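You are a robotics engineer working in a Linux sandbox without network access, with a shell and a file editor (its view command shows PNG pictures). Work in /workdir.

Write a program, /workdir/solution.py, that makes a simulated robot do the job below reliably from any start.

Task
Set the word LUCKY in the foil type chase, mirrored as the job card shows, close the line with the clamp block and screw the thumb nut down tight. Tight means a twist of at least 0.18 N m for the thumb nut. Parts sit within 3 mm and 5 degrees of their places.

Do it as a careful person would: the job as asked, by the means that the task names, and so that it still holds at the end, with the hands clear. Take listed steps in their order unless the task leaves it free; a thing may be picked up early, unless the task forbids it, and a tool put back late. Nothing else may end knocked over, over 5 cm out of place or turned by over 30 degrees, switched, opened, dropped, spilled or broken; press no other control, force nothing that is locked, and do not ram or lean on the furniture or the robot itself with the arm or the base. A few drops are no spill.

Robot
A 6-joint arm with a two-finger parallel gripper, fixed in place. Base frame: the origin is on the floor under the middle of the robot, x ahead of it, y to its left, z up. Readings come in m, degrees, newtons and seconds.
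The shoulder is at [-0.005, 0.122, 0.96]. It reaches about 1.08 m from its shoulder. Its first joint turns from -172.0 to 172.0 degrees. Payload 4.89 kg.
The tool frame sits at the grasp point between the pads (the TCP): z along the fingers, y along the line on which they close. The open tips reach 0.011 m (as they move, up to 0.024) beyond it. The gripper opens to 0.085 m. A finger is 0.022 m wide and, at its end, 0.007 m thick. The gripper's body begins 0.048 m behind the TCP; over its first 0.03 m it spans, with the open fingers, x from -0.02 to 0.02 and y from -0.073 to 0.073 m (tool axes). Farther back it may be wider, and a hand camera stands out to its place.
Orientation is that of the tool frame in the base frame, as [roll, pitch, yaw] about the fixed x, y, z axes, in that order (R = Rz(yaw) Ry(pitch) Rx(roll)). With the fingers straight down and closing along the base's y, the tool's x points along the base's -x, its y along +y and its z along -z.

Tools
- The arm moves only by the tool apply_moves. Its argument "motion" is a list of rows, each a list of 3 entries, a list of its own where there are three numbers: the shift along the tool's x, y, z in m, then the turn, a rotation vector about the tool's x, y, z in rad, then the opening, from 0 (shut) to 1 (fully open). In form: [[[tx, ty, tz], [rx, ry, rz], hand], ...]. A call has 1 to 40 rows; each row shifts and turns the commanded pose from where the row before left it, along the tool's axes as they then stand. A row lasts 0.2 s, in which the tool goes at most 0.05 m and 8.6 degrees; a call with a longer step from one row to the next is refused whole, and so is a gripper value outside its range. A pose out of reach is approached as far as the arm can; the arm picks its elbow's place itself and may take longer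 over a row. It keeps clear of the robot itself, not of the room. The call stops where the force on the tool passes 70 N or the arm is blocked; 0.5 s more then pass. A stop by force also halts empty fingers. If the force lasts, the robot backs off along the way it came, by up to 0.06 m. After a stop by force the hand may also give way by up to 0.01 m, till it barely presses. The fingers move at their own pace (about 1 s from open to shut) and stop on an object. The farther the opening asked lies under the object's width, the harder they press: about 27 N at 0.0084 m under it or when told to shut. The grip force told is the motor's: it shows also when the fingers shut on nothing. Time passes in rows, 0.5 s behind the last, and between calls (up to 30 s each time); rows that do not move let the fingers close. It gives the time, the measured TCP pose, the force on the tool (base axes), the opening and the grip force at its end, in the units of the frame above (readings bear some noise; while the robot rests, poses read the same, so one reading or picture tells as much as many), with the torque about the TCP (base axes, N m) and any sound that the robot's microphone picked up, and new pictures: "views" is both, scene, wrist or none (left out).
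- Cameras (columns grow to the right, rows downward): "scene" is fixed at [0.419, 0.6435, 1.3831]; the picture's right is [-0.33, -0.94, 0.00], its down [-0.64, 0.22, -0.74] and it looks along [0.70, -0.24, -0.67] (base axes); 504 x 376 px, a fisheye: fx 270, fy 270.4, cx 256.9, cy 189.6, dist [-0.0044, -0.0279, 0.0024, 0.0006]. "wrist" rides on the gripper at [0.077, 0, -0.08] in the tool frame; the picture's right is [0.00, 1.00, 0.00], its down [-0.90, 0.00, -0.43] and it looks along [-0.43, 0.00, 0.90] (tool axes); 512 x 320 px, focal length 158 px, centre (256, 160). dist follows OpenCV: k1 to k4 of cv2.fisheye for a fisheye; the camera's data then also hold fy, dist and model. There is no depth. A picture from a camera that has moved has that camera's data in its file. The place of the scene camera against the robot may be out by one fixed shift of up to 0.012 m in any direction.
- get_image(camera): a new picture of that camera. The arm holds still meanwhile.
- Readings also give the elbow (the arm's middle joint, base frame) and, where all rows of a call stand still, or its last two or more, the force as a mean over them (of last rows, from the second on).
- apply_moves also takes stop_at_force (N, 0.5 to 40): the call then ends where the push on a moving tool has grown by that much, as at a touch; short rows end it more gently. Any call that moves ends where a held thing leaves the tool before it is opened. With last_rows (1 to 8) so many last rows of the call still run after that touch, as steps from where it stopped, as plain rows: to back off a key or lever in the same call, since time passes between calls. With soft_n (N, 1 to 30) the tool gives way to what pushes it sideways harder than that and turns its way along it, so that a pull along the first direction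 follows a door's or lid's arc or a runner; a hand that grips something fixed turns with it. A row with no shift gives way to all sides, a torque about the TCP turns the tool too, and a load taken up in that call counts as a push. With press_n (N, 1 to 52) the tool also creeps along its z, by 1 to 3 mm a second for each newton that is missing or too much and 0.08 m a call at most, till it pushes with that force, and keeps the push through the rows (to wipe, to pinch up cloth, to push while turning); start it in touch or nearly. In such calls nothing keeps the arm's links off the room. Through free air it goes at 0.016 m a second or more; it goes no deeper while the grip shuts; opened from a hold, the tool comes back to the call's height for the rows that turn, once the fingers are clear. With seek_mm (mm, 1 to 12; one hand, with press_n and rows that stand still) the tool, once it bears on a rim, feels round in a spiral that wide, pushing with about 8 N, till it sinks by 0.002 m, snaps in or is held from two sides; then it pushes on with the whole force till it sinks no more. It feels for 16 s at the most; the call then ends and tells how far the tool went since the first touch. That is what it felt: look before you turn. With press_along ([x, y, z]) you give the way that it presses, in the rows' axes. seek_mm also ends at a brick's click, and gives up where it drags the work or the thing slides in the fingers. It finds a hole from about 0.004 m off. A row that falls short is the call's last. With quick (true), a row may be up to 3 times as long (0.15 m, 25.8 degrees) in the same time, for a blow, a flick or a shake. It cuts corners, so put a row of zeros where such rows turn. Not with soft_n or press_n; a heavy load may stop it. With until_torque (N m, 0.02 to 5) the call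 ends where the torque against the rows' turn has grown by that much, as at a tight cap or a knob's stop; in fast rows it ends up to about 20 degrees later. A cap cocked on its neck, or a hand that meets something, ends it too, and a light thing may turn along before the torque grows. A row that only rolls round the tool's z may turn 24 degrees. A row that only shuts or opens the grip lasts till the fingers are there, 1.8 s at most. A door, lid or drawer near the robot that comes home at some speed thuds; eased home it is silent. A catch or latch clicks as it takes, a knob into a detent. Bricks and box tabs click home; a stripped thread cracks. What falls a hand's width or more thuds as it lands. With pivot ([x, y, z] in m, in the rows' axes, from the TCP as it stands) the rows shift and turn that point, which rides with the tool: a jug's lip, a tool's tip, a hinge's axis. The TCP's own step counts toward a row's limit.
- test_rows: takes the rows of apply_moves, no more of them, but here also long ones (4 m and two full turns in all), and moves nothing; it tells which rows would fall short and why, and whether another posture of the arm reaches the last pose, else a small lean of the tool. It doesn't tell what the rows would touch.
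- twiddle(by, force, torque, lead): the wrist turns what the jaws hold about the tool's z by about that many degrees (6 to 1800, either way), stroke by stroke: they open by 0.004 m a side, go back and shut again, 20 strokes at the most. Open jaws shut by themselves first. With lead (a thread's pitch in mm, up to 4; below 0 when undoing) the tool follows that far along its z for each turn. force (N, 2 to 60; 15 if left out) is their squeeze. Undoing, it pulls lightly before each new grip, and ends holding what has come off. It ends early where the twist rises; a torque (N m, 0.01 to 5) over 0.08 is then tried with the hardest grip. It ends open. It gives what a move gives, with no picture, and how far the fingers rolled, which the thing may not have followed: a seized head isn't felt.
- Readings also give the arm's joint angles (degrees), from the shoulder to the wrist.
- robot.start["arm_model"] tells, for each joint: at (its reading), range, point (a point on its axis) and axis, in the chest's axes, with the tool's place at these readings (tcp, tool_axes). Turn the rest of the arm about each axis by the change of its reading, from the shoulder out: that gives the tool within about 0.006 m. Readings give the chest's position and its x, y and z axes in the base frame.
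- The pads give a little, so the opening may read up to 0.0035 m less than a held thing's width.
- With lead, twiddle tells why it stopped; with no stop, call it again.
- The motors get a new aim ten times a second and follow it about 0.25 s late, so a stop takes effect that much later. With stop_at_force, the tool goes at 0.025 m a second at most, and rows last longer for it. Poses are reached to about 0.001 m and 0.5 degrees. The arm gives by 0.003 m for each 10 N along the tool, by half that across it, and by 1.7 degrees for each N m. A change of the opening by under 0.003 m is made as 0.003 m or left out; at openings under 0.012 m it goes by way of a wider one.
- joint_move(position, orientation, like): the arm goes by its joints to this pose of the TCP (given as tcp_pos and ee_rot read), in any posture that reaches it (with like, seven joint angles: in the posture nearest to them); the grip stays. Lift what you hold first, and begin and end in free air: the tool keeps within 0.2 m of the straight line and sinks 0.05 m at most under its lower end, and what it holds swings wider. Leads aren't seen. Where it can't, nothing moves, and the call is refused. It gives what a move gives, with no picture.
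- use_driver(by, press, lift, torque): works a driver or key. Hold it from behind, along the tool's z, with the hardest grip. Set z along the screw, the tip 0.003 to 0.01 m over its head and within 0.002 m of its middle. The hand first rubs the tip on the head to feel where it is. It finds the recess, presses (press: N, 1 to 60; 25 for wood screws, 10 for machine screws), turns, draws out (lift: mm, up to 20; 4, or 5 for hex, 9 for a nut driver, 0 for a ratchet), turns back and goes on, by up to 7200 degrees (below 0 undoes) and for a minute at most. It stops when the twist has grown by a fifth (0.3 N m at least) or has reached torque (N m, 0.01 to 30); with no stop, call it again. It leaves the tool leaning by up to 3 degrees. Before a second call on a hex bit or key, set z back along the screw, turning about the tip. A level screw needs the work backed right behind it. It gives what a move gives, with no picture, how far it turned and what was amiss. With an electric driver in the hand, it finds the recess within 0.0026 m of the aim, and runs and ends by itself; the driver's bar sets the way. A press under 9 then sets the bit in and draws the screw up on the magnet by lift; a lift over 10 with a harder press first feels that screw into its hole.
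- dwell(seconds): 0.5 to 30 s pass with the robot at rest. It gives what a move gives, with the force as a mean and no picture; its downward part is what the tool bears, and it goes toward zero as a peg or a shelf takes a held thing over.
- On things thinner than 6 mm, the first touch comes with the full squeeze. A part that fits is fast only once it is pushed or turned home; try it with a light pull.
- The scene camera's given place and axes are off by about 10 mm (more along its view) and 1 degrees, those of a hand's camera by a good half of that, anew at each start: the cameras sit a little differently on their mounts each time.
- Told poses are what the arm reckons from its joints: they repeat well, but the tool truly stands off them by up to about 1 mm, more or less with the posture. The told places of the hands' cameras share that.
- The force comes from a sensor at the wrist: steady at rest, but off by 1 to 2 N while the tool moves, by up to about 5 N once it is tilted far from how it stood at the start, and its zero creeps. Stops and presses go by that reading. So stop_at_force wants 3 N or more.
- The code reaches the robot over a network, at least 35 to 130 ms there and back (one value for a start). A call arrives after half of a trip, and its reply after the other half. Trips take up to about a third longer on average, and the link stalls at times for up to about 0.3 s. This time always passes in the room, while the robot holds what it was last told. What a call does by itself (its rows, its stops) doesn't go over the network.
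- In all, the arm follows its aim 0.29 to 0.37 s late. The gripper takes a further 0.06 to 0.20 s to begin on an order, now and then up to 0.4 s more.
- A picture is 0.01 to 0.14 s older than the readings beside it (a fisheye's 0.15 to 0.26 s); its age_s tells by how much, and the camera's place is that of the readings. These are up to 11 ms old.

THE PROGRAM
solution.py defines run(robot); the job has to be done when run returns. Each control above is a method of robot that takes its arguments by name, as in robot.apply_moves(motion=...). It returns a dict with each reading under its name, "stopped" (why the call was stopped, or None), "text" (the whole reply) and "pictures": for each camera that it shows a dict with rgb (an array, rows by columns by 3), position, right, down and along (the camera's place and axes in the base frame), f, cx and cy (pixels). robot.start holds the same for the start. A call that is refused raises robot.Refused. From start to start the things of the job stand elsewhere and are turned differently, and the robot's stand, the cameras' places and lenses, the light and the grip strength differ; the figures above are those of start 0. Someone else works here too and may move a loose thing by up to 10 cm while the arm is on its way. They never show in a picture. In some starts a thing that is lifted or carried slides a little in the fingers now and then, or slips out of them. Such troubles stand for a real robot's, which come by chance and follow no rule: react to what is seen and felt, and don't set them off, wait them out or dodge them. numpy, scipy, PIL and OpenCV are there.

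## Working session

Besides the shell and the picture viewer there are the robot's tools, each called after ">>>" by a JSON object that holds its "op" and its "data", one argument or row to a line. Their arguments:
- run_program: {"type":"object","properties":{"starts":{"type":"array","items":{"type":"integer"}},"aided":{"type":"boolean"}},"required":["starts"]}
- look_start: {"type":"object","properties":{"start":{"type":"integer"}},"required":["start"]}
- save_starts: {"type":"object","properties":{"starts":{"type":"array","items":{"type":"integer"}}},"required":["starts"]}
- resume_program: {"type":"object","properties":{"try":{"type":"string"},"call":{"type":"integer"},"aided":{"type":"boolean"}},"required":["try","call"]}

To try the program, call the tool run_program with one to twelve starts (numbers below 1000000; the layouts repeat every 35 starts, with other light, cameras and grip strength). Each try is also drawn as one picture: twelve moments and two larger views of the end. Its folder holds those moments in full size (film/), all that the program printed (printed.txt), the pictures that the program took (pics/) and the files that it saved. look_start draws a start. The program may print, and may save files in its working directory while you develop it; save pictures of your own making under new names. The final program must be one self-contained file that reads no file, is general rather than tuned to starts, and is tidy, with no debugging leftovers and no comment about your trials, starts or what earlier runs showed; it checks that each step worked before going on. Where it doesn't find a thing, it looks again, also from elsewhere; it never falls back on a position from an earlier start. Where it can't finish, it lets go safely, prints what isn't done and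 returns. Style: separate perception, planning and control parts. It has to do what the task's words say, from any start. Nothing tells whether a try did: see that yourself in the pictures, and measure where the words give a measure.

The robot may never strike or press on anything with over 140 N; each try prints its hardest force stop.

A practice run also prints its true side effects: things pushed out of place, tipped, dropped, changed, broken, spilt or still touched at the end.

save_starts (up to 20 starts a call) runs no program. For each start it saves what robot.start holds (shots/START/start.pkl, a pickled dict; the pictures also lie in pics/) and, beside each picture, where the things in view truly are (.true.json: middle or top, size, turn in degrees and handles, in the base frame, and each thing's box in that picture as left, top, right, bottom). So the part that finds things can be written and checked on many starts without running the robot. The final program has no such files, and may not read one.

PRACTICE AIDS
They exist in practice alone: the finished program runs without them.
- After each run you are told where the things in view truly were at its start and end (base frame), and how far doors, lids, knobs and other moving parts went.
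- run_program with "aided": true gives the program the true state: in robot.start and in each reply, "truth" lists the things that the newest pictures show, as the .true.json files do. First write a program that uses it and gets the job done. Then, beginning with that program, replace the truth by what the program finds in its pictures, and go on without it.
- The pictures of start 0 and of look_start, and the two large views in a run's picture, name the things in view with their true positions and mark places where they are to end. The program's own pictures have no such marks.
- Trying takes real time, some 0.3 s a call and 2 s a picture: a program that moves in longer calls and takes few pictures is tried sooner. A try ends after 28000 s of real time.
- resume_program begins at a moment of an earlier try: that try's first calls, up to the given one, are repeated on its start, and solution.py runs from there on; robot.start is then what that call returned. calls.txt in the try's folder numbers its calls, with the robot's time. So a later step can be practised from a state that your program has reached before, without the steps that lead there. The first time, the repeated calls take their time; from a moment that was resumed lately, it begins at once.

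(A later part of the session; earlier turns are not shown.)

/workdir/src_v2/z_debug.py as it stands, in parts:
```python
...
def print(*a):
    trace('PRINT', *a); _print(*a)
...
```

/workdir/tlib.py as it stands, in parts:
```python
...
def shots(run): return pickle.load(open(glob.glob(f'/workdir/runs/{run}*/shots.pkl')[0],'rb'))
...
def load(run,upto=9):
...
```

```bash
cd /workdir && grep -n "twidd" runs/023_start22/log.txt | cut -c1-500 | head -8; echo; grep -n -B12 -A25 "#150 " runs/023_start22/log.txt | cut -c1-330; echo; for r in 023_start29 023_start30 022_start18; do grep  "twidd" runs/$r/log.txt | cut -c1-400; done
```

```text
215:   #148 twidd 0 t 339.7 [650.8 -19.9 916.1] [179.2  -0.9  45.5] F [ 1.7  0.3 -0.5] T [-0.04  0.21  0.02] op 42.4  fingers rolled: 720.0 strokes: 5
217:   #149 twidd 0 t 393.1 [651.1 -19.8 915.1] [179.2  -1.   45.8] F [ 1.2 -0.2 -0.2] T [0.04 0.16 0.02] op 42.4  fingers rolled: 720.0 strokes: 5
219:   #150 twidd 0 t 466.4 [651.4 -20.1 913.8] [179.2   0.6 117.3] F [1.2 0.1 0.1] T [-0.01  0.14  0.01] op 42.9  fingers rolled: 607.0 strokes: 8
221:   #151 twidd 0 t 541.4 [651.3 -19.7 913.8] [178.5  -0.6 115. ] F [0.3 0.6 0. ] T [-0.11  0.01 -0.01] op 41.6  fingers rolled: 517.0 strokes: 9
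223:   #152 twidd 0 t 554.0 [651.2 -20.  913.9] [179.   -0.3 119.5] F [0.6 0.3 0.2] T [-0.06  0.06  0.02] op 41.6  fingers rolled: 0.0 strokes: 2 stopped: the twist at the wrist rose to the torque asked for

207-   #144 apply 21 t 285.3 [652.8 -18.1 939.1] [-180.    -0.2 -134.9] F [ 0.5 -0.4 -0.6] T [0.04 0.06 0.03] op 28.0 PIC47
208-inhand thumb nut [-1.71 -0.5  -0.  ] [0. 0. 0.] 0.838
209-follow [0.26 0.24 0.  ] -0.045 0.823
210-   #145 apply 2 t 286.6 [650.8 -19.  945.3] [-180.    -0.2 -135. ] F [ 1.   0.3 -1.2] T [-0.06  0.11  0.01] op 28.0 
211-   #146 apply 19 t 290.4 [651.3 -19.8 918. ] [-180.    -0.2 -135. ] F [1.6 0.1 0.6] T [0.   0.16 0.03] op 28.0  FSTOP
212-lower thumb nut 0 0 err [-0.11  0.25  5.2 ] 0.141 T [-0.11 -0.11  0.03]
213-   #147 apply 5 t 296.0 [651.1 -19.8 917.6] [-179.8    0.7 -134.8] F [ 1.6  0.2 -0.1] T [-0.01  0.08  0.04] op 28.0  the tool went since the first touch: [-0.0002, -0.0001, -0.0004] stopped in row 5: it sank and bears again, or is held from two sides; the commanded pose i
214-seek [0.03 0.11 4.8 ]
215-   #148 twidd 0 t 339.7 [650.8 -19.9 916.1] [179.2  -0.9  45.5] F [ 1.7  0.3 -0.5] T [-0.04  0.21  0.02] op 42.4  fingers rolled: 720.0 strokes: 5
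216-screw 720.0 False [650.8 -19.9 916.1]
217-   #149 twidd 0 t 393.1 [651.1 -19.8 915.1] [179.2  -1.   45.8] F [ 1.2 -0.2 -0.2] T [0.04 0.16 0.02] op 42.4  fingers rolled: 720.0 strokes: 5
218-screw 1440.0 False [651.1 -19.8 915.1]
219:   #150 twidd 0 t 466.4 [651.4 -20.1 913.8] [179.2   0.6 117.3] F [1.2 0.1 0.1] T [-0.01  0.14  0.01] op 42.9  fingers rolled: 607.0 strokes: 8
220-screw 2047.0 False [651.4 -20.1 913.8]
221-   #151 twidd 0 t 541.4 [651.3 -19.7 913.8] [178.5  -0.6 115. ] F [0.3 0.6 0. ] T [-0.11  0.01 -0.01] op 41.6  fingers rolled: 517.0 strokes: 9
222-screw 2564.0 False [651.3 -19.7 913.8]
223-   #152 twidd 0 t 554.0 [651.2 -20.  913.9] [179.   -0.3 119.5] F [0.6 0.3 0.2] T [-0.06  0.06  0.02] op 41.6  fingers rolled: 0.0 strokes: 2 stopped: the twist at the wrist rose to the torque asked for
224-   #153 apply 1 t 555.0 [651.2 -20.  913.9] [179.   -0.3 119.5] F [0.8 0.2 0.2] T [-0.04  0.09  0.02] op 41.6 
225-   #154 apply 4 t 556.5 [651.2 -20.  958.4] [179.   -0.3 119.6] F [ 0.6  0.  -0.4] T [-0.04  0.07 -0.01] op 41.6 PIC48
226-   #156 apply 11 t 559.6 [ 705.8  -20.8 1021.7] [180.  -14.8 177.9] F [-0.1 -0.2 -0.8] T [ 0.01  0.   -0.01] op 41.6 PIC49
227-sightings thumb nut [(array([653., -25., 889.]), 90, 0.49), (array([830., -26., 857.]), 0, 0.4), (array([746.,  77., 870.]), 0, 0.26)]
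228-   #158 apply 3 t 567.1 [706.3 -27.6 961.8] [-180.   -15.3  177.3] F [-0.3  0.   1.1] T [-0.03 -0.11  0.  ] op 41.6 PIC50
229-sightings thumb nut [(array([694.,  22., 883.]), 0, 0.32), (array([653., -19., 883.]), 180, 0.21), (array([ 709., -124.,  883.]), 0, 0.16)]
230-   #160 apply 6 t 572.5 [709.   22.4 964.5] [-179.9   15.2 -177.9] F [0.9 0.  0.1] T [-0.01  0.08  0.04] op 41.6 PIC51
231-sightings thumb nut [(array([742.,  73., 870.]), 0, 0.35), (array([655., -21., 883.]), 0, 0.28), (array([694.,  22., 883.]), 0, 0.12)]
232-   #162 apply 6 t 578.1 [795.4  78.3 963.3] [ 179.9  -15.  -174. ] F [ 0.1 -0.4  0. ] T [ 0.04 -0.02 -0.01] op 41.6 PIC52
233-sightings thumb nut [(array([647., -22., 883.]), 0, 0.5), (array([695.,  24., 883.]), 0, 0.37), (array([737.,  65., 870.]), 0, 0.36)]
234-  solve [28. 28. 16.] 0 [737.16  67.04 875.28] 8.8 ground 18.68 tilt 20.331 0.472
235-  solve [16. 28. 28.] 90 [727.92  43.92 869.56] -22.3 ground 6.591 tilt 0.0 0.043
236-  solve [28. 28. 16.] 180 [740.47  69.32 874.01] 14.5 ground 17.043 tilt 0.0 0.074
237-   #164 apply 12 t 586.6 [748.4  51.4 958.8] [179.9   9.8 130.5] F [ 1.9  0.6 -0.4] T [-0.09  0.23  0.  ] op 41.6 PIC53
238-sightings thumb nut [(array([651., -28., 883.]), 0, 0.63), (array([734.,  61., 870.]), 0, 0.46), (array([695.,  25., 883.]), 0, 0.23)]
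239-  solve [28. 28. 16.] 0 [732.28  65.7  880.91] 44.6 ground 27.362 tilt 25.103 0.427
240-  solve [16. 28. 28.] 90 [723.87  43.45 875.85] -40.5 ground 12.888 tilt 0.0 0.026
241-  solve [28. 28. 16.] 180 [740.76  69.51 878.41] 20.7 ground 21.445 tilt 0.0 0.035
242-   #166 apply 15 t 596.8 [742.9  76.8 958.3] [-179.7    9.9 -119.9] F [0.  0.2 0.1] T [-0.04 -0.02  0.01] op 41.6 PIC54
243-sightings thumb nut [(array([804., -57., 857.]), 0, 0.32), (array([739.,  65., 883.]), 0, 0.25), (array([719.,  47., 870.]), 0, 0.24)]
244-   #168 apply 10 t 603.0 [834.8 -25.9 954.9] [179.9  14.9 178.1] F [ 0.8  1.1 -0.4] T [-0.17  0.07  0.  ] op 41.6 PIC55

   #232 twidd 0 t 501.9 [616.9 -55.1 916.1] [-179.1    0.7   45.3] F [-0.2  0.6  0. ] T [-0.08 -0.02  0.01] op 41.2  fingers rolled: 720.0 strokes: 5
   #233 twidd 0 t 554.7 [616.9 -55.7 914.3] [-178.5    0.3   46.4] F [-0.6  0.  -0.3] T [ 0.   -0.07  0.  ] op 41.2  fingers rolled: 720.0 strokes: 5
   #234 twidd 0 t 602.2 [616.6 -55.5 913.8] [179.9  -1.7 144.1] F [-1.   0.4 -0.6] T [-0.06 -0.13  0.  ] op 41.5  fingers rolled: 420.0 strokes: 5 stopped: the twist at the wrist rose to the torque asked for
   #167 twidd 0 t 361.8 [580.6 -20.  917.8] [178.8  -0.6  46.7] F [ 0.2  0.4 -0.1] T [-0.06  0.01  0.  ] op 41.9  fingers rolled: 720.0 strokes: 5
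   #168 twidd 0 t 413.0 [579.9 -20.4 915.8] [178.4  -0.7  46.4] F [0.5 0.2 0. ] T [-0.02  0.07  0.  ] op 41.9  fingers rolled: 720.0 strokes: 5
   #169 twidd 0 t 459.7 [580.4 -19.9 914.8] [-178.9    1.5 -156.6] F [0.3 0.1 0. ] T [-0.02  0.03  0.01] op 41.6  fingers rolled: 436.0 strokes: 5 stopped: the twist at the wrist rose to the torque asked for
   #165 twidd 0 t 371.1 [509.2 -19.9 917. ] [178.7  -0.5 105.4] F [-0.1  0.6  0.2] T [-0.07 -0.01  0.01] op 41.6  fingers rolled: 720.0 strokes: 5
   #166 twidd 0 t 423.8 [508.8 -19.8 916.1] [178.2  -0.6 105.2] F [-0.4  0.5 -0.3] T [-0.06 -0.06 -0.01] op 41.2  fingers rolled: 720.0 strokes: 6
   #167 twidd 0 t 462.5 [508.9 -20.  917. ] [178.9  -1.3  75.8] F [0.1 0.6 0.8] T [-0.08  0.03  0.01] op 41.2  fingers rolled: 407.0 strokes: 5 stopped: the twist at the wrist rose to the torque asked for
```

```bash
cd /workdir && sed -n 143,156p runs/023_start22/calls.txt | cut -c1-220; cat build.py; grep -h "grasp_force" -r runs/023_start22/printed.txt | head -2; python - <<'E'
import pickle,glob
for r in sorted(glob.glob('runs/02[23]_start*')):
    s=pickle.load(open(r+'/shots.pkl','rb'))
    g=[round(x['grasp_force'],1) for x in s if x['grasp_force']>5]
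    import re
    tw=[l for l in open(r+'/log.txt') if 'twidd' in l]
    print(r, max(g), [(re.search(r'rolled: (\S+)',l).group(1), re.search(r'strokes: (\d+)',l).group(1), 'T' if 'torque asked' in l else '') for l in tw][:6])
E
```

```text
143 280.3 s apply_moves
144 285.3 s apply_moves
145 286.6 s apply_moves
146 290.4 s apply_moves
147 296.0 s apply_moves
148 339.7 s twiddle
149 393.1 s twiddle
150 466.4 s twiddle
151 541.4 s twiddle
152 554.0 s twiddle
153 555.0 s apply_moves
154 556.5 s apply_moves
155 556.6 s test_rows
156 559.6 s apply_moves
import sys, glob
mode=sys.argv[1]; extra=sys.argv[2:]
files=sorted(glob.glob('src/[a-y]_*.py'))+extra
text='\n'.join(open(f).read() for f in files)
if mode=='final': text=''.join(l for l in text.splitlines(True) if not l.rstrip().endswith('#DBG'))
else: text+='\n'+open('src/z_debug.py').read()
compile(text,'solution.py','exec'); open('solution.py','w').write(text); print(len(text.splitlines()),'lines')
runs/022_start10 32.9 [('720.0', '5', ''), ('720.0', '5', ''), ('434.0', '5', 'T')]
runs/022_start14 40.2 [('720.0', '5', ''), ('720.0', '5', ''), ('438.0', '5', 'T')]
runs/022_start15 32.6 [('720.0', '5', ''), ('720.0', '5', ''), ('436.0', '5', 'T')]
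runs/022_start16 26.2 [('720.0', '5', ''), ('720.0', '5', ''), ('459.0', '6', 'T')]
runs/022_start17 43.1 [('720.0', '5', ''), ('720.0', '5', ''), ('437.0', '5', 'T')]
runs/022_start18 28.3 [('720.0', '5', ''), ('720.0', '6', ''), ('407.0', '5', 'T')]
runs/022_start20 27.4 [('720.0', '5', ''), ('720.0', '5', ''), ('440.0', '5', 'T')]
runs/022_start7 31.3 [('720.0', '5', ''), ('720.0', '5', ''), ('451.0', '5', 'T')]
runs/023_start22 23.4 [('720.0', '5', ''), ('720.0', '5', ''), ('607.0', '8', ''), ('517.0', '9', ''), ('0.0', '2', 'T')]
runs/023_start23 23.6 [('720.0', '5', ''), ('720.0', '5', ''), ('438.0', '5', 'T')]
runs/023_start24 38.2 [('720.0', '5', ''), ('720.0', '5', ''), ('462.0', '5', 'T')]
runs/023_start26 33.4 [('720.0', '5', ''), ('720.0', '5', ''), ('434.0', '5', 'T')]
runs/023_start27 23.5 [('720.0', '5', ''), ('720.0', '5', ''), ('665.0', '8', 'T')]
runs/023_start28 35.4 [('720.0', '5', ''), ('720.0', '6', ''), ('428.0', '5', 'T')]
runs/023_start29 38.5 [('720.0', '5', ''), ('720.0', '5', ''), ('420.0', '5', 'T')]
runs/023_start30 32.3 [('720.0', '5', ''), ('720.0', '5', ''), ('436.0', '5', 'T')]
runs/023_start31 43.1 [('720.0', '5', ''), ('720.0', '5', ''), ('445.0', '5', 'T')]
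runs/023_start32 44.2 [('720.0', '5', ''), ('720.0', '5', ''), ('435.0', '5', 'T')]
runs/023_start34 34.2 [('720.0', '5', ''), ('720.0', '5', ''), ('447.0', '5', 'T')]
```

```bash
cd /workdir && cp solution.py tmp/solution_dev_keep.py && cat > solution.py <<'E'
import numpy as np
def show(tag, r):
    extra=[x for x in r['text'].split('\n') if x.split(':')[0] in ('fingers rolled','strokes','stopped') or 'stopped' in x or 'sound' in x]
    print(tag, r['time'], 'z', r['tcp_pos'][2], 'yaw', r['ee_rot'][2], 'Tz', r['wrist_torque'][2], 'Fz', r['force'][2], 'op', r['opening'], 'g', r['grasp_force'], extra)
def run(robot):
    show('start', robot.start)
    r = robot.twiddle(by=720, force=15, torque=0.24, lead=0.8); show('tw', r)
    op = r['opening']/0.085
    r = robot.dwell(seconds=0.5); show('free', r)
    r = robot.apply_moves(motion=[[[0,0,0],[0,0,0],0]]*2); show('shut', r)
    for k in range(14):
        r = robot.apply_moves(motion=[[[0,0,0],[0,0,0.035],0]]+[[[0,0,0],[0,0,0],0]]*2); show('roll%d'%k, r)
    r = robot.apply_moves(motion=[[[0,0,0],[0,0,0],op]]*2); show('open', r)
    r = robot.apply_moves(motion=[[[0,0,0],[0,0,-0.3],op]]*2); show('back', r)
    r = robot.apply_moves(motion=[[[0,0,0],[0,0,0],0]]*2); show('shut', r)
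    r = robot.apply_moves(motion=[[[0,0,0],[0,0,0.02],0]]*20, until_torque=0.24); show('until', r)
    r = robot.dwell(seconds=0.5); show('dwell', r)
    r = robot.apply_moves(motion=[[[0,0,0],[0,0,0],op]]*2); show('open', r)
E
```

```text
(no output)
```

>>> {"op": "resume_program", "data": {
  "try": "023_start22",
  "call": 149
}}

```text
start 22: the program ran to its end; ended at 474 s after 23 calls; force stops 0; side effects: none; picture: runs/024_start22/film.png
truly, at the start (base frame, m): letter y type middle [0.851, 0.134, 0.872], turned -128.0 degrees; letter k type middle [0.97, 0.183, 0.872], turned -128.0 degrees; letter c type middle [0.92, 0.222, 0.872], turned -128.0 degrees; letter u type middle [0.8, 0.174, 0.872], turned -128.0 degrees; letter l type middle [0.901, 0.095, 0.872], turned -128.0 degrees; clamp block middle [0.58, -0.198, 0.859], turned -50.0 degrees; thumb nut middle [0.588, -0.074, 0.858], turned -1.0 degrees; ribbon reel middle [0.283, -0.495, 0.864], turned 82.0 degrees; gift box lid middle [0.693, -0.396, 0.86], turned -135.0 degrees
truly, at the end (base frame, m): letter l type middle [0.687, 0.015, 0.878], turned -135.0 degrees; clamp block middle [0.66, -0.011, 0.875], turned -135.0 degrees; thumb nut middle [0.652, -0.02, 0.893], turned 45.0 degrees; type chase middle [0.693, 0.021, 0.87], turned -135.0 degrees; job card middle [0.767, -0.081, 0.875], turned -135.0 degrees; star bow middle [0.912, -0.092, 0.862], turned 45.0 degrees; type board middle [0.885, 0.178, 0.855], turned -128.0 degrees; gift box middle [0.792, -0.297, 0.878], turned -135.0 degrees; letter t type middle [0.936, 0.139, 0.872], turned -128.0 degrees; star bow middle [0.976, -0.156, 0.862], turned 45.0 degrees; letter v type middle [0.869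, 0.262, 0.872], turned -128.0 degrees; gift box lid middle [0.693, -0.396, 0.86], turned -135.0 degrees; jewel case lid middle [1.061, -0.028, 0.889], turned to -0.0 degrees (shut 0.0, open 98.0); jewel case middle [1.061, -0.028, 0.864], turned -135.0 degrees
truly, parts that move: ribbon winder reel table turns from 0 (shut) to 360 (open) degrees: 0 at the start, 0 to 0 on the way, 0 at the end; jewel case lid turns from 0 (shut) to 98 (open) degrees: -0 at the start, -0 to -0 on the way, -0 at the end; ring case lid turns from 0 (shut) to 98 (open) degrees: -0 at the start, -0 to -0 on the way, -0 at the end
start 393.1 z 0.9151 yaw 45.8 Tz 0.02 Fz -0.2 op 0.0424 g 0.1 ['fingers rolled: 720.0', 'strokes: 5']
tw 440.4 z 0.9142 yaw -179.0 Tz 0.02 Fz 0.1 op 0.0429 g 0.2 ['fingers rolled: 435.0', 'strokes: 5', 'stopped: the twist at the wrist rose to the torque asked for']
free 441.5 z 0.9142 yaw -179.0 Tz 0.03 Fz 0.4 op 0.0429 g 0.0 []
shut 443.1 z 0.9142 yaw -179.0 Tz 0.12 Fz 0.2 op 0.0272 g 22.5 []
roll0 444.4 z 0.9141 yaw 179.6 Tz 0.35 Fz -0.1 op 0.0272 g 22.3 []
roll1 445.8 z 0.9141 yaw 177.4 Tz 0.3 Fz -0.4 op 0.0275 g 23.1 []
roll2 447.2 z 0.914 yaw 175.2 Tz 0.21 Fz -0.4 op 0.0275 g 23.0 []
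roll3 448.6 z 0.9139 yaw 173.4 Tz 0.27 Fz -0.7 op 0.0275 g 22.5 []
roll4 449.9 z 0.9139 yaw 171.0 Tz 0.2 Fz -0.3 op 0.028 g 23.3 []
roll5 451.3 z 0.9138 yaw 169.3 Tz 0.21 Fz -0.3 op 0.028 g 22.9 []
roll6 452.7 z 0.9138 yaw 167.1 Tz 0.16 Fz -0.3 op 0.028 g 22.6 []
roll7 454.1 z 0.9138 yaw 165.3 Tz 0.14 Fz 0.1 op 0.028 g 22.6 []
roll8 456.4 z 0.9138 yaw 163.1 Tz 0.05 Fz 0.3 op 0.028 g 22.8 []
roll9 457.7 z 0.9138 yaw 161.1 Tz 0.1 Fz 0.1 op 0.028 g 22.5 []
roll10 459.1 z 0.9138 yaw 159.1 Tz 0.16 Fz -0.2 op 0.0275 g 23.5 []
roll11 460.5 z 0.9139 yaw 157.2 Tz 0.08 Fz -0.3 op 0.0275 g 22.4 []
roll12 461.9 z 0.914 yaw 155.0 Tz 0.04 Fz 0.0 op 0.0275 g 22.4 []
roll13 463.2 z 0.914 yaw 153.0 Tz -0.01 Fz -0.4 op 0.0272 g 23.1 []
open 465.7 z 0.914 yaw 152.9 Tz 0.02 Fz -0.5 op 0.0429 g 0.1 []
back 466.9 z 0.914 yaw -172.8 Tz 0.0 Fz -0.3 op 0.0429 g 0.1 []
shut 468.7 z 0.914 yaw -172.8 Tz -0.04 Fz -0.7 op 0.0275 g 23.1 []
until 471.4 z 0.9139 yaw 179.5 Tz -0.14 Fz 0.1 op 0.0272 g 22.4 ['stopped in row 8: the torque grew by the amount asked; the commanded pose is now the measured one']
dwell 472.4 z 0.9139 yaw 179.8 Tz -0.07 Fz 0.3 op 0.0272 g 22.3 []
open 474.0 z 0.914 yaw 180.0 Tz 0.02 Fz 0.2 op 0.0424 g 0.1 []
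```

```bash
cd /workdir && cp tmp/solution_dev_keep.py solution.py && for r in 023_start29 023_start30 022_start18; do echo == $r; grep -v "^   #" runs/$r/log.txt | awk '/plan clamp/{f=1} f' | grep -E "^(plan|pick|inhand|lower|aside|SLIPPED|hole|push|seated|track)" | awk '/plan thumb/{exit} {print}' | cut -c1-170; done
```

```text
== 023_start29
plan clamp block 0 [ 429.56 -204.33  858.19] 0 seat [ 0.   0.  26.4] 0.0 0.0 0.037
track clamp block [0.04 0.01 0.  ] -1.111 0.828
pick -0.189
inhand clamp block [ 2.78 -0.44  0.  ] [-0.    1.17  0.  ] 0.284
lower clamp block 0 0 err [ 0.1   0.68 24.8 ] -0.103 T [ 0.05 -0.02  0.02]
inhand clamp block [ 3.06 -0.33  0.  ] [-0.    0.99 -0.  ] 0.233
lower clamp block 0 0 err [-0.19 -0.06 24.6 ] -0.086 T [0.   0.08 0.01]
inhand clamp block [ 3.03 -1.1   0.  ] [-0.    0.91  0.  ] 0.27
lower clamp block 0 0.7 err [ 0.49  0.07 24.2 ] 0.104 T [0.01 0.   0.01]
inhand clamp block [ 3.32 -0.78  0.  ] [ 0.   1.1 -0. ] 0.227
lower clamp block 0 -0.7 err [-0.66 -0.25 24.8 ] 0.143 T [0.03 0.01 0.02]
inhand clamp block [ 3.5  -0.61 -0.  ] [0. 0. 0.] 0.247
lower clamp block -1.2 0 err [ 0.61  0.19 24.2 ] -0.184 T [-0.01  0.04  0.01]
inhand clamp block [3.96 0.06 0.  ] [0.   1.29 0.  ] 0.239
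lower clamp block 1.2 0 err [-0.29  0.12 24.8 ] -0.223 T [ 0.06 -0.03  0.02]
inhand clamp block [ 3.08 -0.79 -0.  ] [0. 0. 0.] 0.238
lower clamp block -2.4 0 err [ 0.39  0.18 24.6 ] 0.315 T [-0.    0.08  0.02]
inhand clamp block [ 2.99 -1.02 -0.  ] [0. 0. 0.] 0.186
aside move [ 548.02 -121.44  858.19] 11.4
hole -0.206
plan clamp block 0 [ 548.02 -122.48  852.43] 14 move [ 0.   0.  22.6] 0.0 0.0 0.037
track clamp block [-0.28 -0.19  0.  ] 0.223 0.697
pick 1.18
aside move [ 546.47 -120.81  858.19] 12.099
hole -0.416
plan clamp block 0 [ 545.99 -122.36  854.  ] 16 move [ 0.   0.  22.6] 0.0 0.0 0.037
track clamp block [ 2.35 -0.05  0.  ] 0.231 0.682
pick 0.509
aside move [ 548.17 -120.72  858.19] 15.139
hole -0.154
hole -1.262
plan clamp block 0 [ 550.02 -122.72  858.19] 0 seat [ 0.   0.  26.4] 0.0 0.0 0.037
track clamp block [ 0.2  -0.57  0.  ] 0.69 0.79
pick 0.405
inhand clamp block [ 2.   -1.37  0.  ] [-0.    1.92 -0.  ] 0.262
lower clamp block 0 0 err [-0.67  0.44  9.9 ] 0.117 T [ 0.01 -0.02  0.02]
inhand clamp block [ 2.08 -0.29  0.01] [ 0.  2. -0.] 0.219
lower clamp block 0 0 err [-0.66 -0.34 20.  ] 0.08 T [-0.05 -0.04  0.02]
inhand clamp block [ 3.79 -1.44  0.  ] [0. 0. 0.] 0.117
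inhand clamp block [ 4.3  -1.54 -0.  ] [0. 0. 0.] 0.083
lower clamp block 0 -0.7 err [ 0.58  0.15 29.4 ] -0.168 T [ 0.06 -0.01  0.03]
inhand clamp block [ 1.67 -1.53  0.  ] [0. 0. 0.] 0.198
lower clamp block -1.2 0 err [ 0.38  0.19 -0.3 ] 0.16 T [0.03 0.01 0.03]
push 1.024 [ 3.32 -0.78 -1.8 ]
seated clamp block [-1.94  0.49  0.  ] 0.59 0.26
== 023_start30
plan clamp block 0 [ 589.52 -274.07  859.78] 0 seat [10.   0.  26.4] 0.0 0.0 0.037
track clamp block [-0.43  0.17  0.  ] -0.015 0.898
pick 0.118
inhand clamp block [3.18 0.97 0.  ] [0. 0. 0.] 0.624
lower clamp block 0 0 err [-0.15  0.06  9.55] -0.053 T [ 0.04 -0.03  0.  ]
inhand clamp block [ 0.01 -0.47  0.  ] [-0. -0.  0.] 0.708
lower clamp block 0 0 err [0.05 0.13 9.45] 0.252 T [ 0.06 -0.06  0.  ]
inhand clamp block [-0.06  0.02  0.  ] [-0.  0. -0.] 0.688
lower clamp block 0 0.7 err [-0.24 -0.09  9.55] -0.191 T [ 0.01 -0.08  0.  ]
inhand clamp block [ 0.22  0.23 -0.  ] [-0.  0.  0.] 0.632
lower clamp block 0 -0.7 err [-0.31  0.82  8.85] -0.125 T [ 0.02 -0.13 -0.01]
inhand clamp block [-0.06  0.24 -0.  ] [ 0. -0.  0.] 0.548
lower clamp block -1.2 0 err [-0.04  0.06  3.45] 0.174 T [0.03 0.01 0.02]
push 0.096 [ 0.35 -0.07 -1.5 ]
seated clamp block [-2.5   0.18  0.  ] 1.027 0.653
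== 022_start18
plan clamp block 0 [377.07 -90.12 858.47] 0 move [ 0.    0.   18.22] 90.0 0.0 0.068
track clamp block [ 0.02 -0.58  0.  ] -0.465 1.162
pick 0.311
aside move [ 508.57 -221.8   858.47] 12.0
hole -1.397
plan clamp block 0 [ 509.99 -220.29  858.47] 0 seat [ 0.   0.  26.4] 0.0 0.0 0.037
track clamp block [-0.48 -0.47  0.  ] 0.117 1.26
pick 0.43
inhand clamp block [ 0.14  0.43 -0.  ] [0. 0. 0.] 0.848
lower clamp block 0 0 err [-0.02  0.16  0.1 ] 0.06 T [ 0.07 -0.06  0.02]
push 0.331 [ 0.64 -1.63 -2.  ]
seated clamp block [-0.87  0.48  0.  ] 0.845 0.571
```

```bash
cd /workdir && cat src/d_find.py; cat t_hand.py; cat tlib.py
```

```text
# ======================================================================== perception: the things

def bench_middle(view):
    """The middle of the wood in sight that the arm can reach."""
    plane = plane_grid((0, 0), view.mount.bench_z, 0.9, 0.02)
    wood = view.rectify(view.wood & view.clear, plane, cv2.INTER_NEAREST) > 0
    wood &= view.is_steep(plane, 65) & (np.linalg.norm(plane[..., :2], axis=2) < 0.9)
    return plane[wood].mean(0) if wood.any() else view.hand.p


def chase_score(view, pose):
    """Its edges have to show, and it has to be a thing of metal that lies on wood."""
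    around = view.share(view.wood, pose.to_world(rectangle(-0.11, 0.11, 0.052, 0)[:, :3]))
    within = view.share(view.wood, pose.to_world(rectangle(-0.088, 0.088, 0.03, FLOOR_Z)[:, :3]))
    return support(view, chase_outline, pose) * min(1, around / 0.35) * min(1, 1.25 * (1 - within))


def spot_chase(view, centre, radius):
    """The pose in one picture that looks most like the chase, and its score."""
    rough = scan_outline(view, [PLATE_EDGES, FRAME_EDGES], view.mount.bench_z,
                         np.arange(0, 180, 4.0), centre, radius, 4, 2.2 * MM)
    poses = [fit_outline([view], chase_outline, pose) for pose in rough]
    trace('spot', [round(chase_score(view, p), 2) for p in poses])  #DBG
    return max(((pose, chase_score(view, pose)) for pose in poses), key=lambda found: found[1])


def settle_chase(views, pose):
    """Fits the chase either way round, and keeps the way that also shows the stud."""
    def score(pose):
        return np.mean([support(view, chase_outline, pose) + 0.5 * support(view, stud_outline, pose)
                        for view in views])

    poses = [fit_outline(views, chase_outline, pose @ upright((0, 0, 0), yaw)) for yaw in (0, 180)]
    trace('settle', [(p.p * 1000, round(p.yaw, 2), round(float(score(p)), 2)) for p in poses])  #DBG
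    return max(poses, key=score)


def learn_wood(mount, views, chase):
    """Takes the wood's hue from round the chase, so that the floor is never taken for it."""
    ring = chase.to_world(rectangle(-0.11, 0.12, 0.05, 0)[:, :3])
    tones = np.vstack([view.seen(view.tones, ring) for view in views])
    mount.wood_warmth, mount.warmth_spread = float(np.median(tones[:, 1])), 0.12


def refine(views, part, pose, free=ON_BENCH):
    if part.letter:
        return fit_letter(views, part, pose, free)
    return fit_outline(views, outline_of(part), pose, free)


def likeness(view, part, pose):
    """How well the picture bears the part out at this pose: about 1 if it is there, else near 0."""
    if part.letter:
        return (Glyph(view, part, pose).match(pose) - 0.55) / 0.4
    on_rim = part.whole is NUT and not part.is_round
    top = plane_grid((0, 0), 0 if on_rim else 1, 0.6, 0.15).reshape(-1, 3) * part.half
    top = pose.to_world(top)
    light, warm, red = view.seen(view.tints, top).T
    if len(light) < 0.4 * len(top):
        return 0.0
    if part.whole is BLOCK:
        colour = np.mean((light < -0.35) & (warm < np.where(light < -1.5, 0.3, 0.05)))
    elif part is NUT:
        colour = np.mean((warm > -0.25) & (red < 0.45) & (np.abs(light - np.median(light)) < 0.25))
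    else:
        gleam = (light > 0.03) & (warm > -0.25)
        colour = min(1.0, 1.25 * np.mean(gleam | (view.seen(view.brass, top, order=0) > 0)))
    return colour * (support(view, outline_of(part), pose) - 0.2) / 0.6


def mean_likeness(views, part, pose):
    return float(np.mean([likeness(view, part, pose) for view in views]))


def scan_part(view, part, centre, radius, count):
    """Rough poses of a part whose middle is at the height of the centre."""
    if part.letter:
        return scan_letter(view, part, centre, radius, count)
    edges = outline_of(part)(10 * Z)
    edges = edges[np.abs(edges[:, 5]) < 0.8]
    edges[:, 2] = np.median(edges[:, 2])
    yaws = [0.0] if part.is_round else np.arange(0, 360 if part.whole is NUT else 180, 7.5)
    return scan_outline(view, [edges], centre[2], yaws, centre, radius, 2 * count, 1.5 * MM)


@dataclass
class Sighting:
    form: Part
    pose: Pose
    score: float
    tip_yaws: tuple = ()        # fallen: the ways, in its own frame, that are to be turned upward


def is_sunk_in(chase, form, pose):
    """Whether a part at this pose would be inside the chase's metal: then it is a likeness only."""
    points = box_corners(4.5 * MM - form.half, form.half - 4.5 * MM)
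    points = np.vstack([points * (share, 1, 1) for share in (1, 0.3)])
    x, y, z = chase.to_local(pose.to_world(points * (0.7 if form.whole is NUT else 1))).T
    in_plate = (np.abs(x) < 94 * MM) & (np.abs(y) < 36 * MM) & (z < FLOOR_Z)
    in_wall = (np.abs(x) < 85 * MM) & (np.abs(np.abs(y) - 18 * MM) < 4 * MM) & (z < WALL_Z)
    return bool(np.any(in_plate | in_wall))


def sightings(view, forms, centre, radius, chase, count=3):
    """The likeliest few sightings of a part around a place, the best first."""
    found = []
    for form in forms:
        for ground in (0, 13 * MM, 26 * MM):
            middle = np.array([*centre[:2], view.mount.bench_z + ground + form.half[2]])
            for rough in scan_part(view, form, middle, radius, count):
                pose = refine([view], form, rough)
                if not is_sunk_in(chase, form, pose):
                    found.append(Sighting(form, pose, likeness(view, form, pose)))
    best = []
    for sighting in sorted(found, key=lambda sighting: -sighting.score):
        if all(angle_between(sighting.pose.p - view.camera.p, other.pose.p - view.camera.p) > 3
               for other in best):
            best.append(sighting)
    return best[:count]


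def likeliest(found, place):
    """The best of the credible sightings, or None; one right at the place goes before others."""
    def merit(sighting):
        distance = apart(sighting.pose.p, place)
        return sighting.score - 3 * distance + 0.5 * (distance < 0.025)

    return max((sighting for sighting in found if sighting.score > 0.3), key=merit, default=None)


def read_letter(view, pose):
    """The type whose letter best explains the picture at this place."""
    def score(part):
        rough = scan_letter(view, part, pose.p, 0.02, 1)[0]
        return likeness(view, part, fit_letter([view], part, rough))

    return max(TYPES.values(), key=score)


def has_brass_sides(views, part, pose):
    """A real type has; one that is printed on the job card has not."""
    shares = [0]
    for normal in (X, -X, Y, -Y):
        side = np.array([normal * part.half + np.cross(Z, normal) * along * MM + height * MM * Z
                         for along in (-5, 0, 5) for height in (0, 2, 4)])
        shares += [view.share(view.brass, pose.to_world(side)) for view in views
                   if unit(pose.to_local(view.camera.p)) @ normal > 0.15]
    return max(shares) > 0.5


def solve_pose(views, form, rough):
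    """Fits a form to several views: level if that will do, else leaning on something."""
    def scored(pose):
        return Sighting(form, pose, mean_likeness(views, form, pose))

    level = refine(views, form, rough, (0, 1, 2, 5))
    clearance = level.p[2] - form.half[2] - views[0].mount.bench_z
    if clearance < 3 * MM:
        level = refine(views, form, level.shifted(-clearance * Z))
    best = scored(level)
    if best.score < 0.93:
        starts = [Pose(rough.p, rough.R @ turn(axis, 25)) for axis in (X, -X, Y, -Y)]
        tilted = max((scored(refine(views, form, start, range(6))) for start in (level, *starts)),
                     key=lambda sighting: sighting.score)
        if 7 < tilted.pose.tilt < 50 and tilted.score > best.score + 0.08:
            best = tilted
        if form.letter and not has_brass_sides(views, form, best.pose):
            best.score = 0.0
    trace('  solve', np.array(form.size) * 1000, form.tipped, best.pose.p * 1000, round(best.pose.yaw, 1), 'ground', clearance * 1000, 'tilt', best.pose.tilt, best.score)  #DBG
    return best


def triangulate(forms, seen):
    """The sighting that best agrees with several (view, sighting) pairs."""
    rays = [(view.camera.p, unit(found.pose.p + found.form.half[2] * Z - view.camera.p))
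            for view, found in seen]
    across = [np.eye(3) - np.outer(way, way) for _, way in rays]
    top = np.linalg.solve(sum(across), sum(a @ eye for a, (eye, _) in zip(across, rays)))
    views, fits = [view for view, _ in seen], []
    for form in forms:
        middle = top - form.half[2] * Z
        roughs = [min(scan_part(views[0], form, middle, 0.045, 1), key=lambda p: apart(p.p, top))]
        roughs += [Pose(middle, found.pose.R) for _, found in seen if found.form == form]
        rough = max((refine(views, form, pose) for pose in roughs),
                    key=lambda pose: mean_likeness(views, form, pose))
        fits.append(solve_pose(views, form, rough))
        if form.letter and fits[0].score > 0.9:
            break
    return max(fits, key=lambda sighting: sighting.score)


def sight_held(view, part, expected):
    """A held part near where it is expected; it counts as turned only if that fits far better."""
    pose = refine([view], part, expected, (0, 1))
    steady = Sighting(part, pose, likeness(view, part, pose))
    if part is NUT:
        return steady
    pose = refine([view], part, pose, (0, 1, 2, 4) if part.letter else (0, 1, 4))
    slid = Sighting(part, pose, likeness(view, part, pose))
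    return slid if slid.score > steady.score + 0.06 else steady


def side_pattern(view, form, pose, yaw):
    """How patterned the side that faces this way is: a type's letter face is, its others are not."""
    normal = turn(Z, yaw) @ X
    along = np.cross(Z, normal)
    a, b = (grid.ravel() for grid in np.meshgrid(*[np.linspace(-1, 1, 11)] * 2))
    inner = form.half - 3.5 * MM
    points = normal * form.half + np.outer(a, along * inner) + np.outer(b, Z * inner) - MM * Z
    shades = sample(view.tones[..., 0], view.project(pose.to_world(points)))
    trend = np.column_stack([np.ones_like(a), a, b])
    return float(np.std(shades - trend @ np.linalg.lstsq(trend, shades, rcond=None)[0]))


def hole_sign(view, pose):
    """Above 0 if the block's hole shows toward the pose's +x end, below 0 toward the other."""
    def contrast(x):
        disc, ring = (view.project(pose.to_world(np.vstack(
            [circle((x, 0, BLOCK.half[2]), radius * MM, 16)[:, :3] for radius in radii])))
            for radii in ((0.8, 1.6, 2.4), (5.2, 6.0)))
        return np.linalg.norm(sample(view.tones, disc).mean(0) - sample(view.tones, ring).mean(0))

    return float(contrast(HOLE_X) - contrast(-HOLE_X))


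def bare_ground(views, points):
    """Which of the points some view shows as bare wood, and which are in sight at all."""
    seen = [view.is_clear(view.project(points)) & view.is_steep(points, 58) for view in views]
    wood = [sample(view.wood, view.project(points), order=0) > 0 for view in views]
    return np.any(np.logical_and(seen, wood), axis=0), np.any(seen, axis=0)
from tlib import *
import re
def inhand(run, what):
    a,V=replay(run); L=open(glob.glob(f'/workdir/runs/{run}*/log.txt')[0]).read().split('\n'); last=None; out=[]
    for l in L:
        m=re.search(r'PIC(\d+)',l)
        if m: last=int(m[1])
        m=re.match(r'inhand (.*?) \[',l)
        if m and any(w in m[1] for w in what):
            t=[t for t in a[last].get('truth',[]) if t['name'].startswith(m[1].lower())]
            if t: out.append((m[1],last,V(last),t[0],l))
    return out
if __name__=='__main__':
    for run in sys.argv[2:]:
        for n,i,v,t,l in inhand(run,sys.argv[1].split(',')):
            print(run,i,v.hand.to_local(np.array(t['centre']))*1000,t.get('tilt'),t['foot_top_z'],'|',l[:130])
import pickle, json, glob, time, sys
import numpy as np, cv2
np.set_printoptions(suppress=True,precision=2,linewidth=200)
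def trace(*a): print(*[round(float(x),3) if isinstance(x,(float,np.floating)) else x for x in a])
for _f in sorted(glob.glob('/workdir/src/[a-y]_*.py')): exec(compile(open(_f).read(),_f,'exec'))
def start(s):
    d=pickle.load(open(f'/workdir/shots/{s}/start.pkl','rb')); t={}
    for c in ['scene','wrist']:
        for x in json.load(open(f'/workdir/shots/{s}/pics/000_{c}.true.json'))['things']: t[x['name']]=x
    return d,t
def draw(v,im,outline,pose,col=(0,255,0),k=1):
    e=outline(pose.to_local(v.camera.p))
    for u in (v.project(pose.to_world(e[:,:3]))+0.5)*k-0.5: cv2.circle(im,(int(round(u[0])),int(round(u[1]))),0,col,-1)
def sheet(ims,n,name='/workdir/tmp/m.png'):
    ims=list(ims)
    while len(ims)%n: ims.append(ims[0]*0)
    cv2.imwrite(name,np.vstack([np.hstack(ims[i:i+n]) for i in range(0,len(ims),n)])[:,:,::-1])
def shots(run): return pickle.load(open(glob.glob(f'/workdir/runs/{run}*/shots.pkl')[0],'rb'))
def rgb(s): return np.asarray(s['pictures']['wrist']['rgb']).copy()
def label(im,t): cv2.putText(im,str(t),(4,14),0,0.5,(255,255,0),1); return im
def load(run,upto=9):
    a=shots(run); m=Mount(); V=[View(x,m) if x.get('pictures') else None for x in a]; truth={}
    for x in a[::-1]:
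        for t in x.get('truth',[]): truth[t['name']]=t
    k=[i for i,x in enumerate(a) if x['opening']<0.06][0]
    g=globals(); tr=g['trace']; g['trace']=lambda *a:0
    calibrate(m,V[1:k],np.array(truth['type chase']['centre'])); g['trace']=tr
    for v in V: v.correct(); v.mask_gripper()
    return a,V,truth,k
import re as _re
def replay(run):
    a=shots(run); m=Mount(); L=open(glob.glob(f'/workdir/runs/{run}*/log.txt')[0]).read()
    c=[l for l in L.split('\n') if l.startswith('calib')][-1]; n=[float(x) for x in _re.findall(r'-?\d+\.?\d*',c)]
    m.error=np.r_[np.array(n[2:5])/1000,np.radians(n[5:8])]; m.bench_z=0.85+n[8]/1000; m.known=True
    return a,lambda i:View(a[i],m)
def tru(a,i,name):
    for j in range(i,-1,-1):
        for t in a[j].get('truth',[]):
            if name in t['name']: return t
def crop(v,p,outline=None,half=28,size=200):
    k=max(1,size//(2*half)+1); u=v.project(p.p[None])[0].round().astype(int).clip(0,[511,319]); im=cv2.resize(np.pad(v.rgb.astype(np.uint8),((half,half),(half,half),(0,0))),None,fx=k,fy=k,interpolation=cv2.INTER_CUBIC)
    if outline:
        e=outline(p.to_local(v.camera.p))
        for q in (v.project(p.to_world(e[:,:3]))+half+0.5)*k-0.5: cv2.circle(im,(int(round(q[0])),int(round(q[1]))),1,(0,255,0),-1)
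    return cv2.resize(im[u[1]*k:(u[1]+2*half)*k,u[0]*k:(u[0]+2*half)*k],(size,size),interpolation=cv2.INTER_AREA)
def face(v,part,p,size=200):
    g=plane_grid((0,0),part.half[2]-0.2*MM,0.018,0.036/size)[::-1]; im=v.rectify(v.rgb,p.to_world(g),cv2.INTER_CUBIC).clip(0,255).astype(np.uint8)[:size,:size].copy()
    for s in FONT[part.letter][1]: cv2.polylines(im,[(np.array(s)*[1,-1]*size/36+size/2).astype(np.int32)],False,(255,0,0),1)
    return im
def drops(run):
    a,V=replay(run); L=open(glob.glob(f'/workdir/runs/{run}*/log.txt')[0]).read().split('\n'); out=[]; cur=None
    parts={p.name:p for p in [*LINE,BLOCK,NUT]}
    for l in L:
        m=_re.match(r'DROP (.*?) (\d+) \[.*?\] (.*)',l)
        if m: cur=(parts[m[1]],int(m[2]),eval(m[3]))
        m=_re.match(r'END (.*?) (\d+)',l)
        if m: out.append((cur[0],cur[2],[V(i) for i in range(cur[1],int(m[2])+1)]))
    return out
```

```bash
cd /workdir && cat src/c_shapes.py; python t_hand.py clamp 023_start29 023_start30 | cut -c1-200
```

```text
# ======================================================================== perception: outlines
# An outline maps the eye's position in a thing's frame to the points on the thing's
# visible edges and the edges' directions there.

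def line(a, b, spacing=3 * MM):
    a, b = np.array(a, float), np.array(b, float)
    count = max(2, round(np.linalg.norm(b - a) / spacing))
    points = a + (b - a) * ((np.arange(count) + 1) / (count + 1))[:, None]
    return np.hstack([points, np.tile(unit(b - a), (count, 1))])


def circle(centre, radius, count):
    angles = np.arange(count) * 2 * np.pi / count
    cos, sin, zero = np.cos(angles), np.sin(angles), np.zeros(count)
    return np.column_stack([np.column_stack([cos, sin, zero]) * radius + centre, -sin, cos, zero])


def rectangle(x0, x1, y, z, spacing=3 * MM):
    corners = [(x0, -y, z), (x1, -y, z), (x1, y, z), (x0, y, z)]
    return np.vstack([line(corners[k - 1], corners[k], spacing * (1 if k % 2 else 0.6))
                      for k in range(4)])


def cylinder_sides(eye, x, radius, z0, z1):
    across = unit(np.cross(Z, eye - x * X)) * radius
    return np.vstack([line(x * X + z0 * Z + side, x * X + z1 * Z + side, 2 * MM)
                      for side in (across, -across)])


def box_outline(size):
    half = np.array(size) / 2

    def outline(eye):
        edges = []
        for along, i, j in ((0, 1, 2), (1, 0, 2), (2, 0, 1)):
            for si, sj in ((1, 1), (1, -1), (-1, 1), (-1, -1)):
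                if si * eye[i] > half[i] or sj * eye[j] > half[j]:
                    middle, reach = np.zeros(3), np.eye(3)[along] * half[along]
                    middle[[i, j]] = si * half[i], sj * half[j]
                    edges.append(line(middle - reach, middle + reach, 2 * MM))
        return np.vstack(edges)
    return outline


def cylinder_outline(eye, radius, z0, z1, count):
    rims = [circle(z * Z, radius, count) for z in (z0, z1)]
    return np.vstack([rim[end_in_sight | (rim[:, :2] @ eye[:2] > radius ** 2)]
                      for rim, end_in_sight in zip(rims, (eye[2] < z0, eye[2] > z1))]
                     + [cylinder_sides(eye, 0, radius, z0, z1)])


def nut_outline(eye):
    radius, top = NUT.half[0] - 0.5 * MM, NUT.half[2] - 0.3 * MM
    waist = top - KNURL_HEIGHT
    hub = cylinder_outline(eye, HUB_RADIUS, -NUT.half[2], waist, 20)
    if eye[2] > waist:
        sight = hub[:, :3] + (eye - hub[:, :3]) * (waist - hub[:, 2:3]) / (eye[2] - hub[:, 2:3])
        hub = hub[np.linalg.norm(sight[:, :2], axis=1) > radius + MM]
    return np.vstack([cylinder_outline(eye, radius, waist, top, 40), hub])


def stud_outline(eye):
    return np.vstack([circle((STUD_X, 0, STUD_Z), STUD_RADIUS, 8),
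                      cylinder_sides(eye, STUD_X, STUD_RADIUS, WALL_Z - 4 * MM, STUD_Z)])


PLATE_EDGES = rectangle(-94.3 * MM, 94.3 * MM, 36.8 * MM, 15.3 * MM, 5 * MM)
FRAME_EDGES = np.vstack([rectangle(-91 * MM, 85 * MM, 22.1 * MM, WALL_Z, 5 * MM),
                         rectangle(HEAD_X - 0.2 * MM, FOOT_X, CHANNEL_Y, WALL_Z, 5 * MM)])
BOLT_EDGES = np.vstack([circle((x * MM, y * MM, FLOOR_Z), 2.7 * MM, 8)
                        for x in (-70, 0, 70) for y in (-30, 30)])


def chase_outline(eye):
    low = np.vstack([PLATE_EDGES, BOLT_EDGES])
    sight = low[:, :3] + (eye - low[:, :3]) * (WALL_Z - low[:, 2:3]) / (eye[2] - low[:, 2:3])
    behind_frame = (np.abs(sight[:, 0] + 3 * MM) < 89 * MM) & (np.abs(sight[:, 1]) < 23 * MM)
    return np.vstack([low[~behind_frame], FRAME_EDGES])


def outline_of(part):
    if part.whole is not NUT:
        return box_outline(part.size)
    axes = turn(Y, part.tipped)
    return lambda eye: nut_outline(eye @ axes) @ np.kron(np.eye(2), axes.T)


def trace_edges(view, outline, pose, reach):
    """For each edge point in sight: the edge found near it, its normal, offset and contrast."""
    edges = outline(pose.to_local(view.camera.p))
    pixels = view.project(pose.to_world(edges[:, :3]))
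    ahead = view.project(pose.to_world(edges[:, :3] + 0.1 * MM * edges[:, 3:])) - pixels
    normals = ahead[:, ::-1] * (-1, 1) / (np.linalg.norm(ahead, axis=1, keepdims=True) + 1e-12)
    seen = view.is_clear(pixels + normals) & view.is_clear(pixels - normals)
    points, pixels, normals = edges[seen, :3], pixels[seen], normals[seen]
    steps = np.arange(-reach - 0.5, reach + 0.51, 0.25)
    profiles = sample(view.rgb, pixels[:, None] + normals[:, None] * steps[:, None])
    slopes, steps = np.linalg.norm(profiles[:, 4:] - profiles[:, :-4], axis=-1), steps[2:-2]
    peak = np.argmax(slopes * (1 - 0.4 * (steps / reach) ** 2), axis=1)
    contrast = slopes[np.arange(len(peak)), peak]
    weights = np.clip(slopes - 0.6 * contrast[:, None], 1e-9, None)
    weights *= np.abs(steps - steps[peak, None]) < 1.1
    offsets = weights @ steps / weights.sum(1)
    return points, pixels + normals * offsets[:, None], normals, offsets, contrast


def support(view, outline, pose):
    """The share of the outline that the picture bears out; 0 if little of it is in sight."""
    points, _, _, offsets, contrast = trace_edges(view, outline, pose, 2.0)
    if len(points) < 0.25 * len(outline(pose.to_local(view.camera.p))):
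        return 0.0
    return float(np.mean(np.exp(-(offsets / 0.9) ** 2) * np.clip(contrast / 14 - 0.4, 0, 1)))


# A fit's freedoms: 0 to 2 shift a thing along its x, y and z, 3 to 5 turn it about them.
ON_BENCH = (0, 1, 5)
STEP_SCALE = np.array([MM] * 3 + [0.02] * 3)


def free_step(free, values):
    step = np.zeros(6)
    step[list(free)] = values
    return step * STEP_SCALE


def fit_outline(views, outline, pose, free=ON_BENCH, reaches=(4, 3, 2, 1.5, 1.5)):
    """Moves the pose until the outline lies on the edges in the pictures."""
    def misfit(values):
        moved = pose.nudged(free_step(free, values))
        return np.concatenate([0.2 * values] + [
            np.sum((view.project(moved.to_world(points)) - found) * normals, axis=1)
            * np.clip(contrast / 20 - 0.3, 0, 1)
            for view, (points, found, normals, _, contrast) in zip(views, traces)])

    for reach in reaches:
        traces = [trace_edges(view, outline, pose, reach) for view in views]
        fit = least_squares(misfit, np.zeros(len(free)), loss='cauchy', f_scale=reach / 4,
                            max_nfev=12)
        pose = pose.nudged(free_step(free, fit.x))
    return pose


def edge_field(view, plane):
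    """Edge strength (0 to 1) on the grid, with twice the edge's direction as its phase."""
    def slopes(image):
        return (cv2.Sobel(image, -1, 1, 0) + 1j * cv2.Sobel(image, -1, 0, 1)) / 8

    power = np.sum(np.abs(slopes(view.tones)) ** 2, axis=2)
    strength = power / (power + 0.04 ** 2) * cv2.erode(view.clear, None)
    squares = np.sum(slopes(view.rectify(view.tones, plane, cv2.INTER_CUBIC)) ** 2, axis=2)
    strength = view.rectify(strength.astype('f4'), plane) * view.is_steep(plane, 58)
    return -squares / (np.abs(squares) + 1e-12) * strength


def peaks(scores, count, spacing):
    """The highest few cells of a score map that lie well apart."""
    scores, found = scores.copy(), []
    for _ in range(count):
        _, _, _, (col, row) = cv2.minMaxLoc(scores)
        found.append((row, col))
        cv2.circle(scores, (col, row), int(spacing), -9.0, -1)
    return found


def scan_outline(view, level_edges, base_z, yaws, centre, radius, count, step=2 * MM):
    """Rough poses at which sets of level edges match the picture best."""
    size = int(max(np.linalg.norm(edges[:, :2], axis=1).max() for edges in level_edges) / step) + 2
    scores = 0
    for edges in level_edges:
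        plane = plane_grid(centre, base_z + edges[0, 2], radius, step)
        field = edge_field(view, plane)
        real, imag = (cv2.GaussianBlur(f.astype('f4'), (0, 0), 0.6) for f in (field.real, field.imag))
        layers = []
        for yaw in yaws:
            spin = np.exp(1j * np.radians(yaw))
            spots = (edges[:, 0] + 1j * edges[:, 1]) * spin / step + size * (1 + 1j)
            kernel = np.zeros((2 * size + 1,) * 2, np.complex64)
            np.add.at(kernel, (spots.imag.round().astype(int), spots.real.round().astype(int)),
                      ((edges[:, 3] + 1j * edges[:, 4]) * spin) ** 2)
            layers.append(cv2.filter2D(real, -1, kernel.real.copy())
                          + cv2.filter2D(imag, -1, kernel.imag.copy()))
        scores = scores + np.array(layers)
    return [upright((*plane[row, col, :2], base_z), yaws[np.argmax(scores[:, row, col])])
            for row, col in peaks(scores.max(0), count, 0.015 / step)]

023_start29 38 [ 0.83 -0.22 25.3 ] 0 [0.912, 0.931] | inhand clamp block [ 2.78 -0.44  0.  ] [-0.    1.17  0.  ] 0.284
023_start29 39 [ 1.11  0.34 24.5 ] 0 [0.912, 0.931] | inhand clamp block [ 3.06 -0.33  0.  ] [-0.    0.99 -0.  ] 0.233
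023_start29 40 [ 0.4  -0.11 24.7 ] 0 [0.912, 0.932] | inhand clamp block [ 3.03 -1.1   0.  ] [-0.    0.91  0.  ] 0.27
023_start29 41 [ 0.47  0.24 24.5 ] 0 [0.912, 0.931] | inhand clamp block [ 3.32 -0.78  0.  ] [ 0.   1.1 -0. ] 0.227
023_start29 42 [ 1.46  0.24 24.8 ] 0 [0.912, 0.931] | inhand clamp block [ 3.5  -0.61 -0.  ] [0. 0. 0.] 0.247
023_start29 43 [ 1.49  0.42 24.7 ] 0 [0.912, 0.931] | inhand clamp block [3.96 0.06 0.  ] [0.   1.29 0.  ] 0.239
023_start29 44 [ 1.77 -0.01 24.3 ] 0 [0.912, 0.931] | inhand clamp block [ 3.08 -0.79 -0.  ] [0. 0. 0.] 0.238
023_start29 45 [ 0.89  0.14 24.5 ] 0 [0.912, 0.931] | inhand clamp block [ 2.99 -1.02 -0.  ] [0. 0. 0.] 0.186
023_start29 66 [ 0.21  0.16 25.9 ] 0 [0.912, 0.931] | inhand clamp block [ 2.   -1.37  0.  ] [-0.    1.92 -0.  ] 0.262
023_start29 67 [ 0.75 -0.24 25.7 ] 0 [0.912, 0.931] | inhand clamp block [ 2.08 -0.29  0.01] [ 0.  2. -0.] 0.219
023_start29 68 [ 0.4   0.11 25.4 ] 0 [0.907, 0.927] | inhand clamp block [ 3.79 -1.44  0.  ] [0. 0. 0.] 0.117
023_start29 70 [-0.02 -0.21 25.7 ] 0 [0.907, 0.927] | inhand clamp block [ 4.3  -1.54 -0.  ] [0. 0. 0.] 0.083
023_start29 71 [ 0.41  0.35 25.6 ] 0 [0.913, 0.932] | inhand clamp block [ 1.67 -1.53  0.  ] [0. 0. 0.] 0.198
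023_start30 47 [-7.4   0.18 27.09] 0 [0.911, 0.93] | inhand clamp block [3.18 0.97 0.  ] [0. 0. 0.] 0.624
023_start30 48 [-8.02  0.36 26.97] 0 [0.912, 0.931] | inhand clamp block [ 0.01 -0.47  0.  ] [-0. -0.  0.] 0.708
023_start30 49 [-7.88  0.22 26.87] 0 [0.912, 0.931] | inhand clamp block [-0.06  0.02  0.  ] [-0.  0. -0.] 0.688
023_start30 50 [-8.32  0.4  26.93] 0 [0.912, 0.931] | inhand clamp block [ 0.22  0.23 -0.  ] [-0.  0.  0.] 0.632
023_start30 51 [-7.66  0.02 27.01] 0 [0.912, 0.931] | inhand clamp block [-0.06  0.24 -0.  ] [ 0. -0.  0.] 0.548
```

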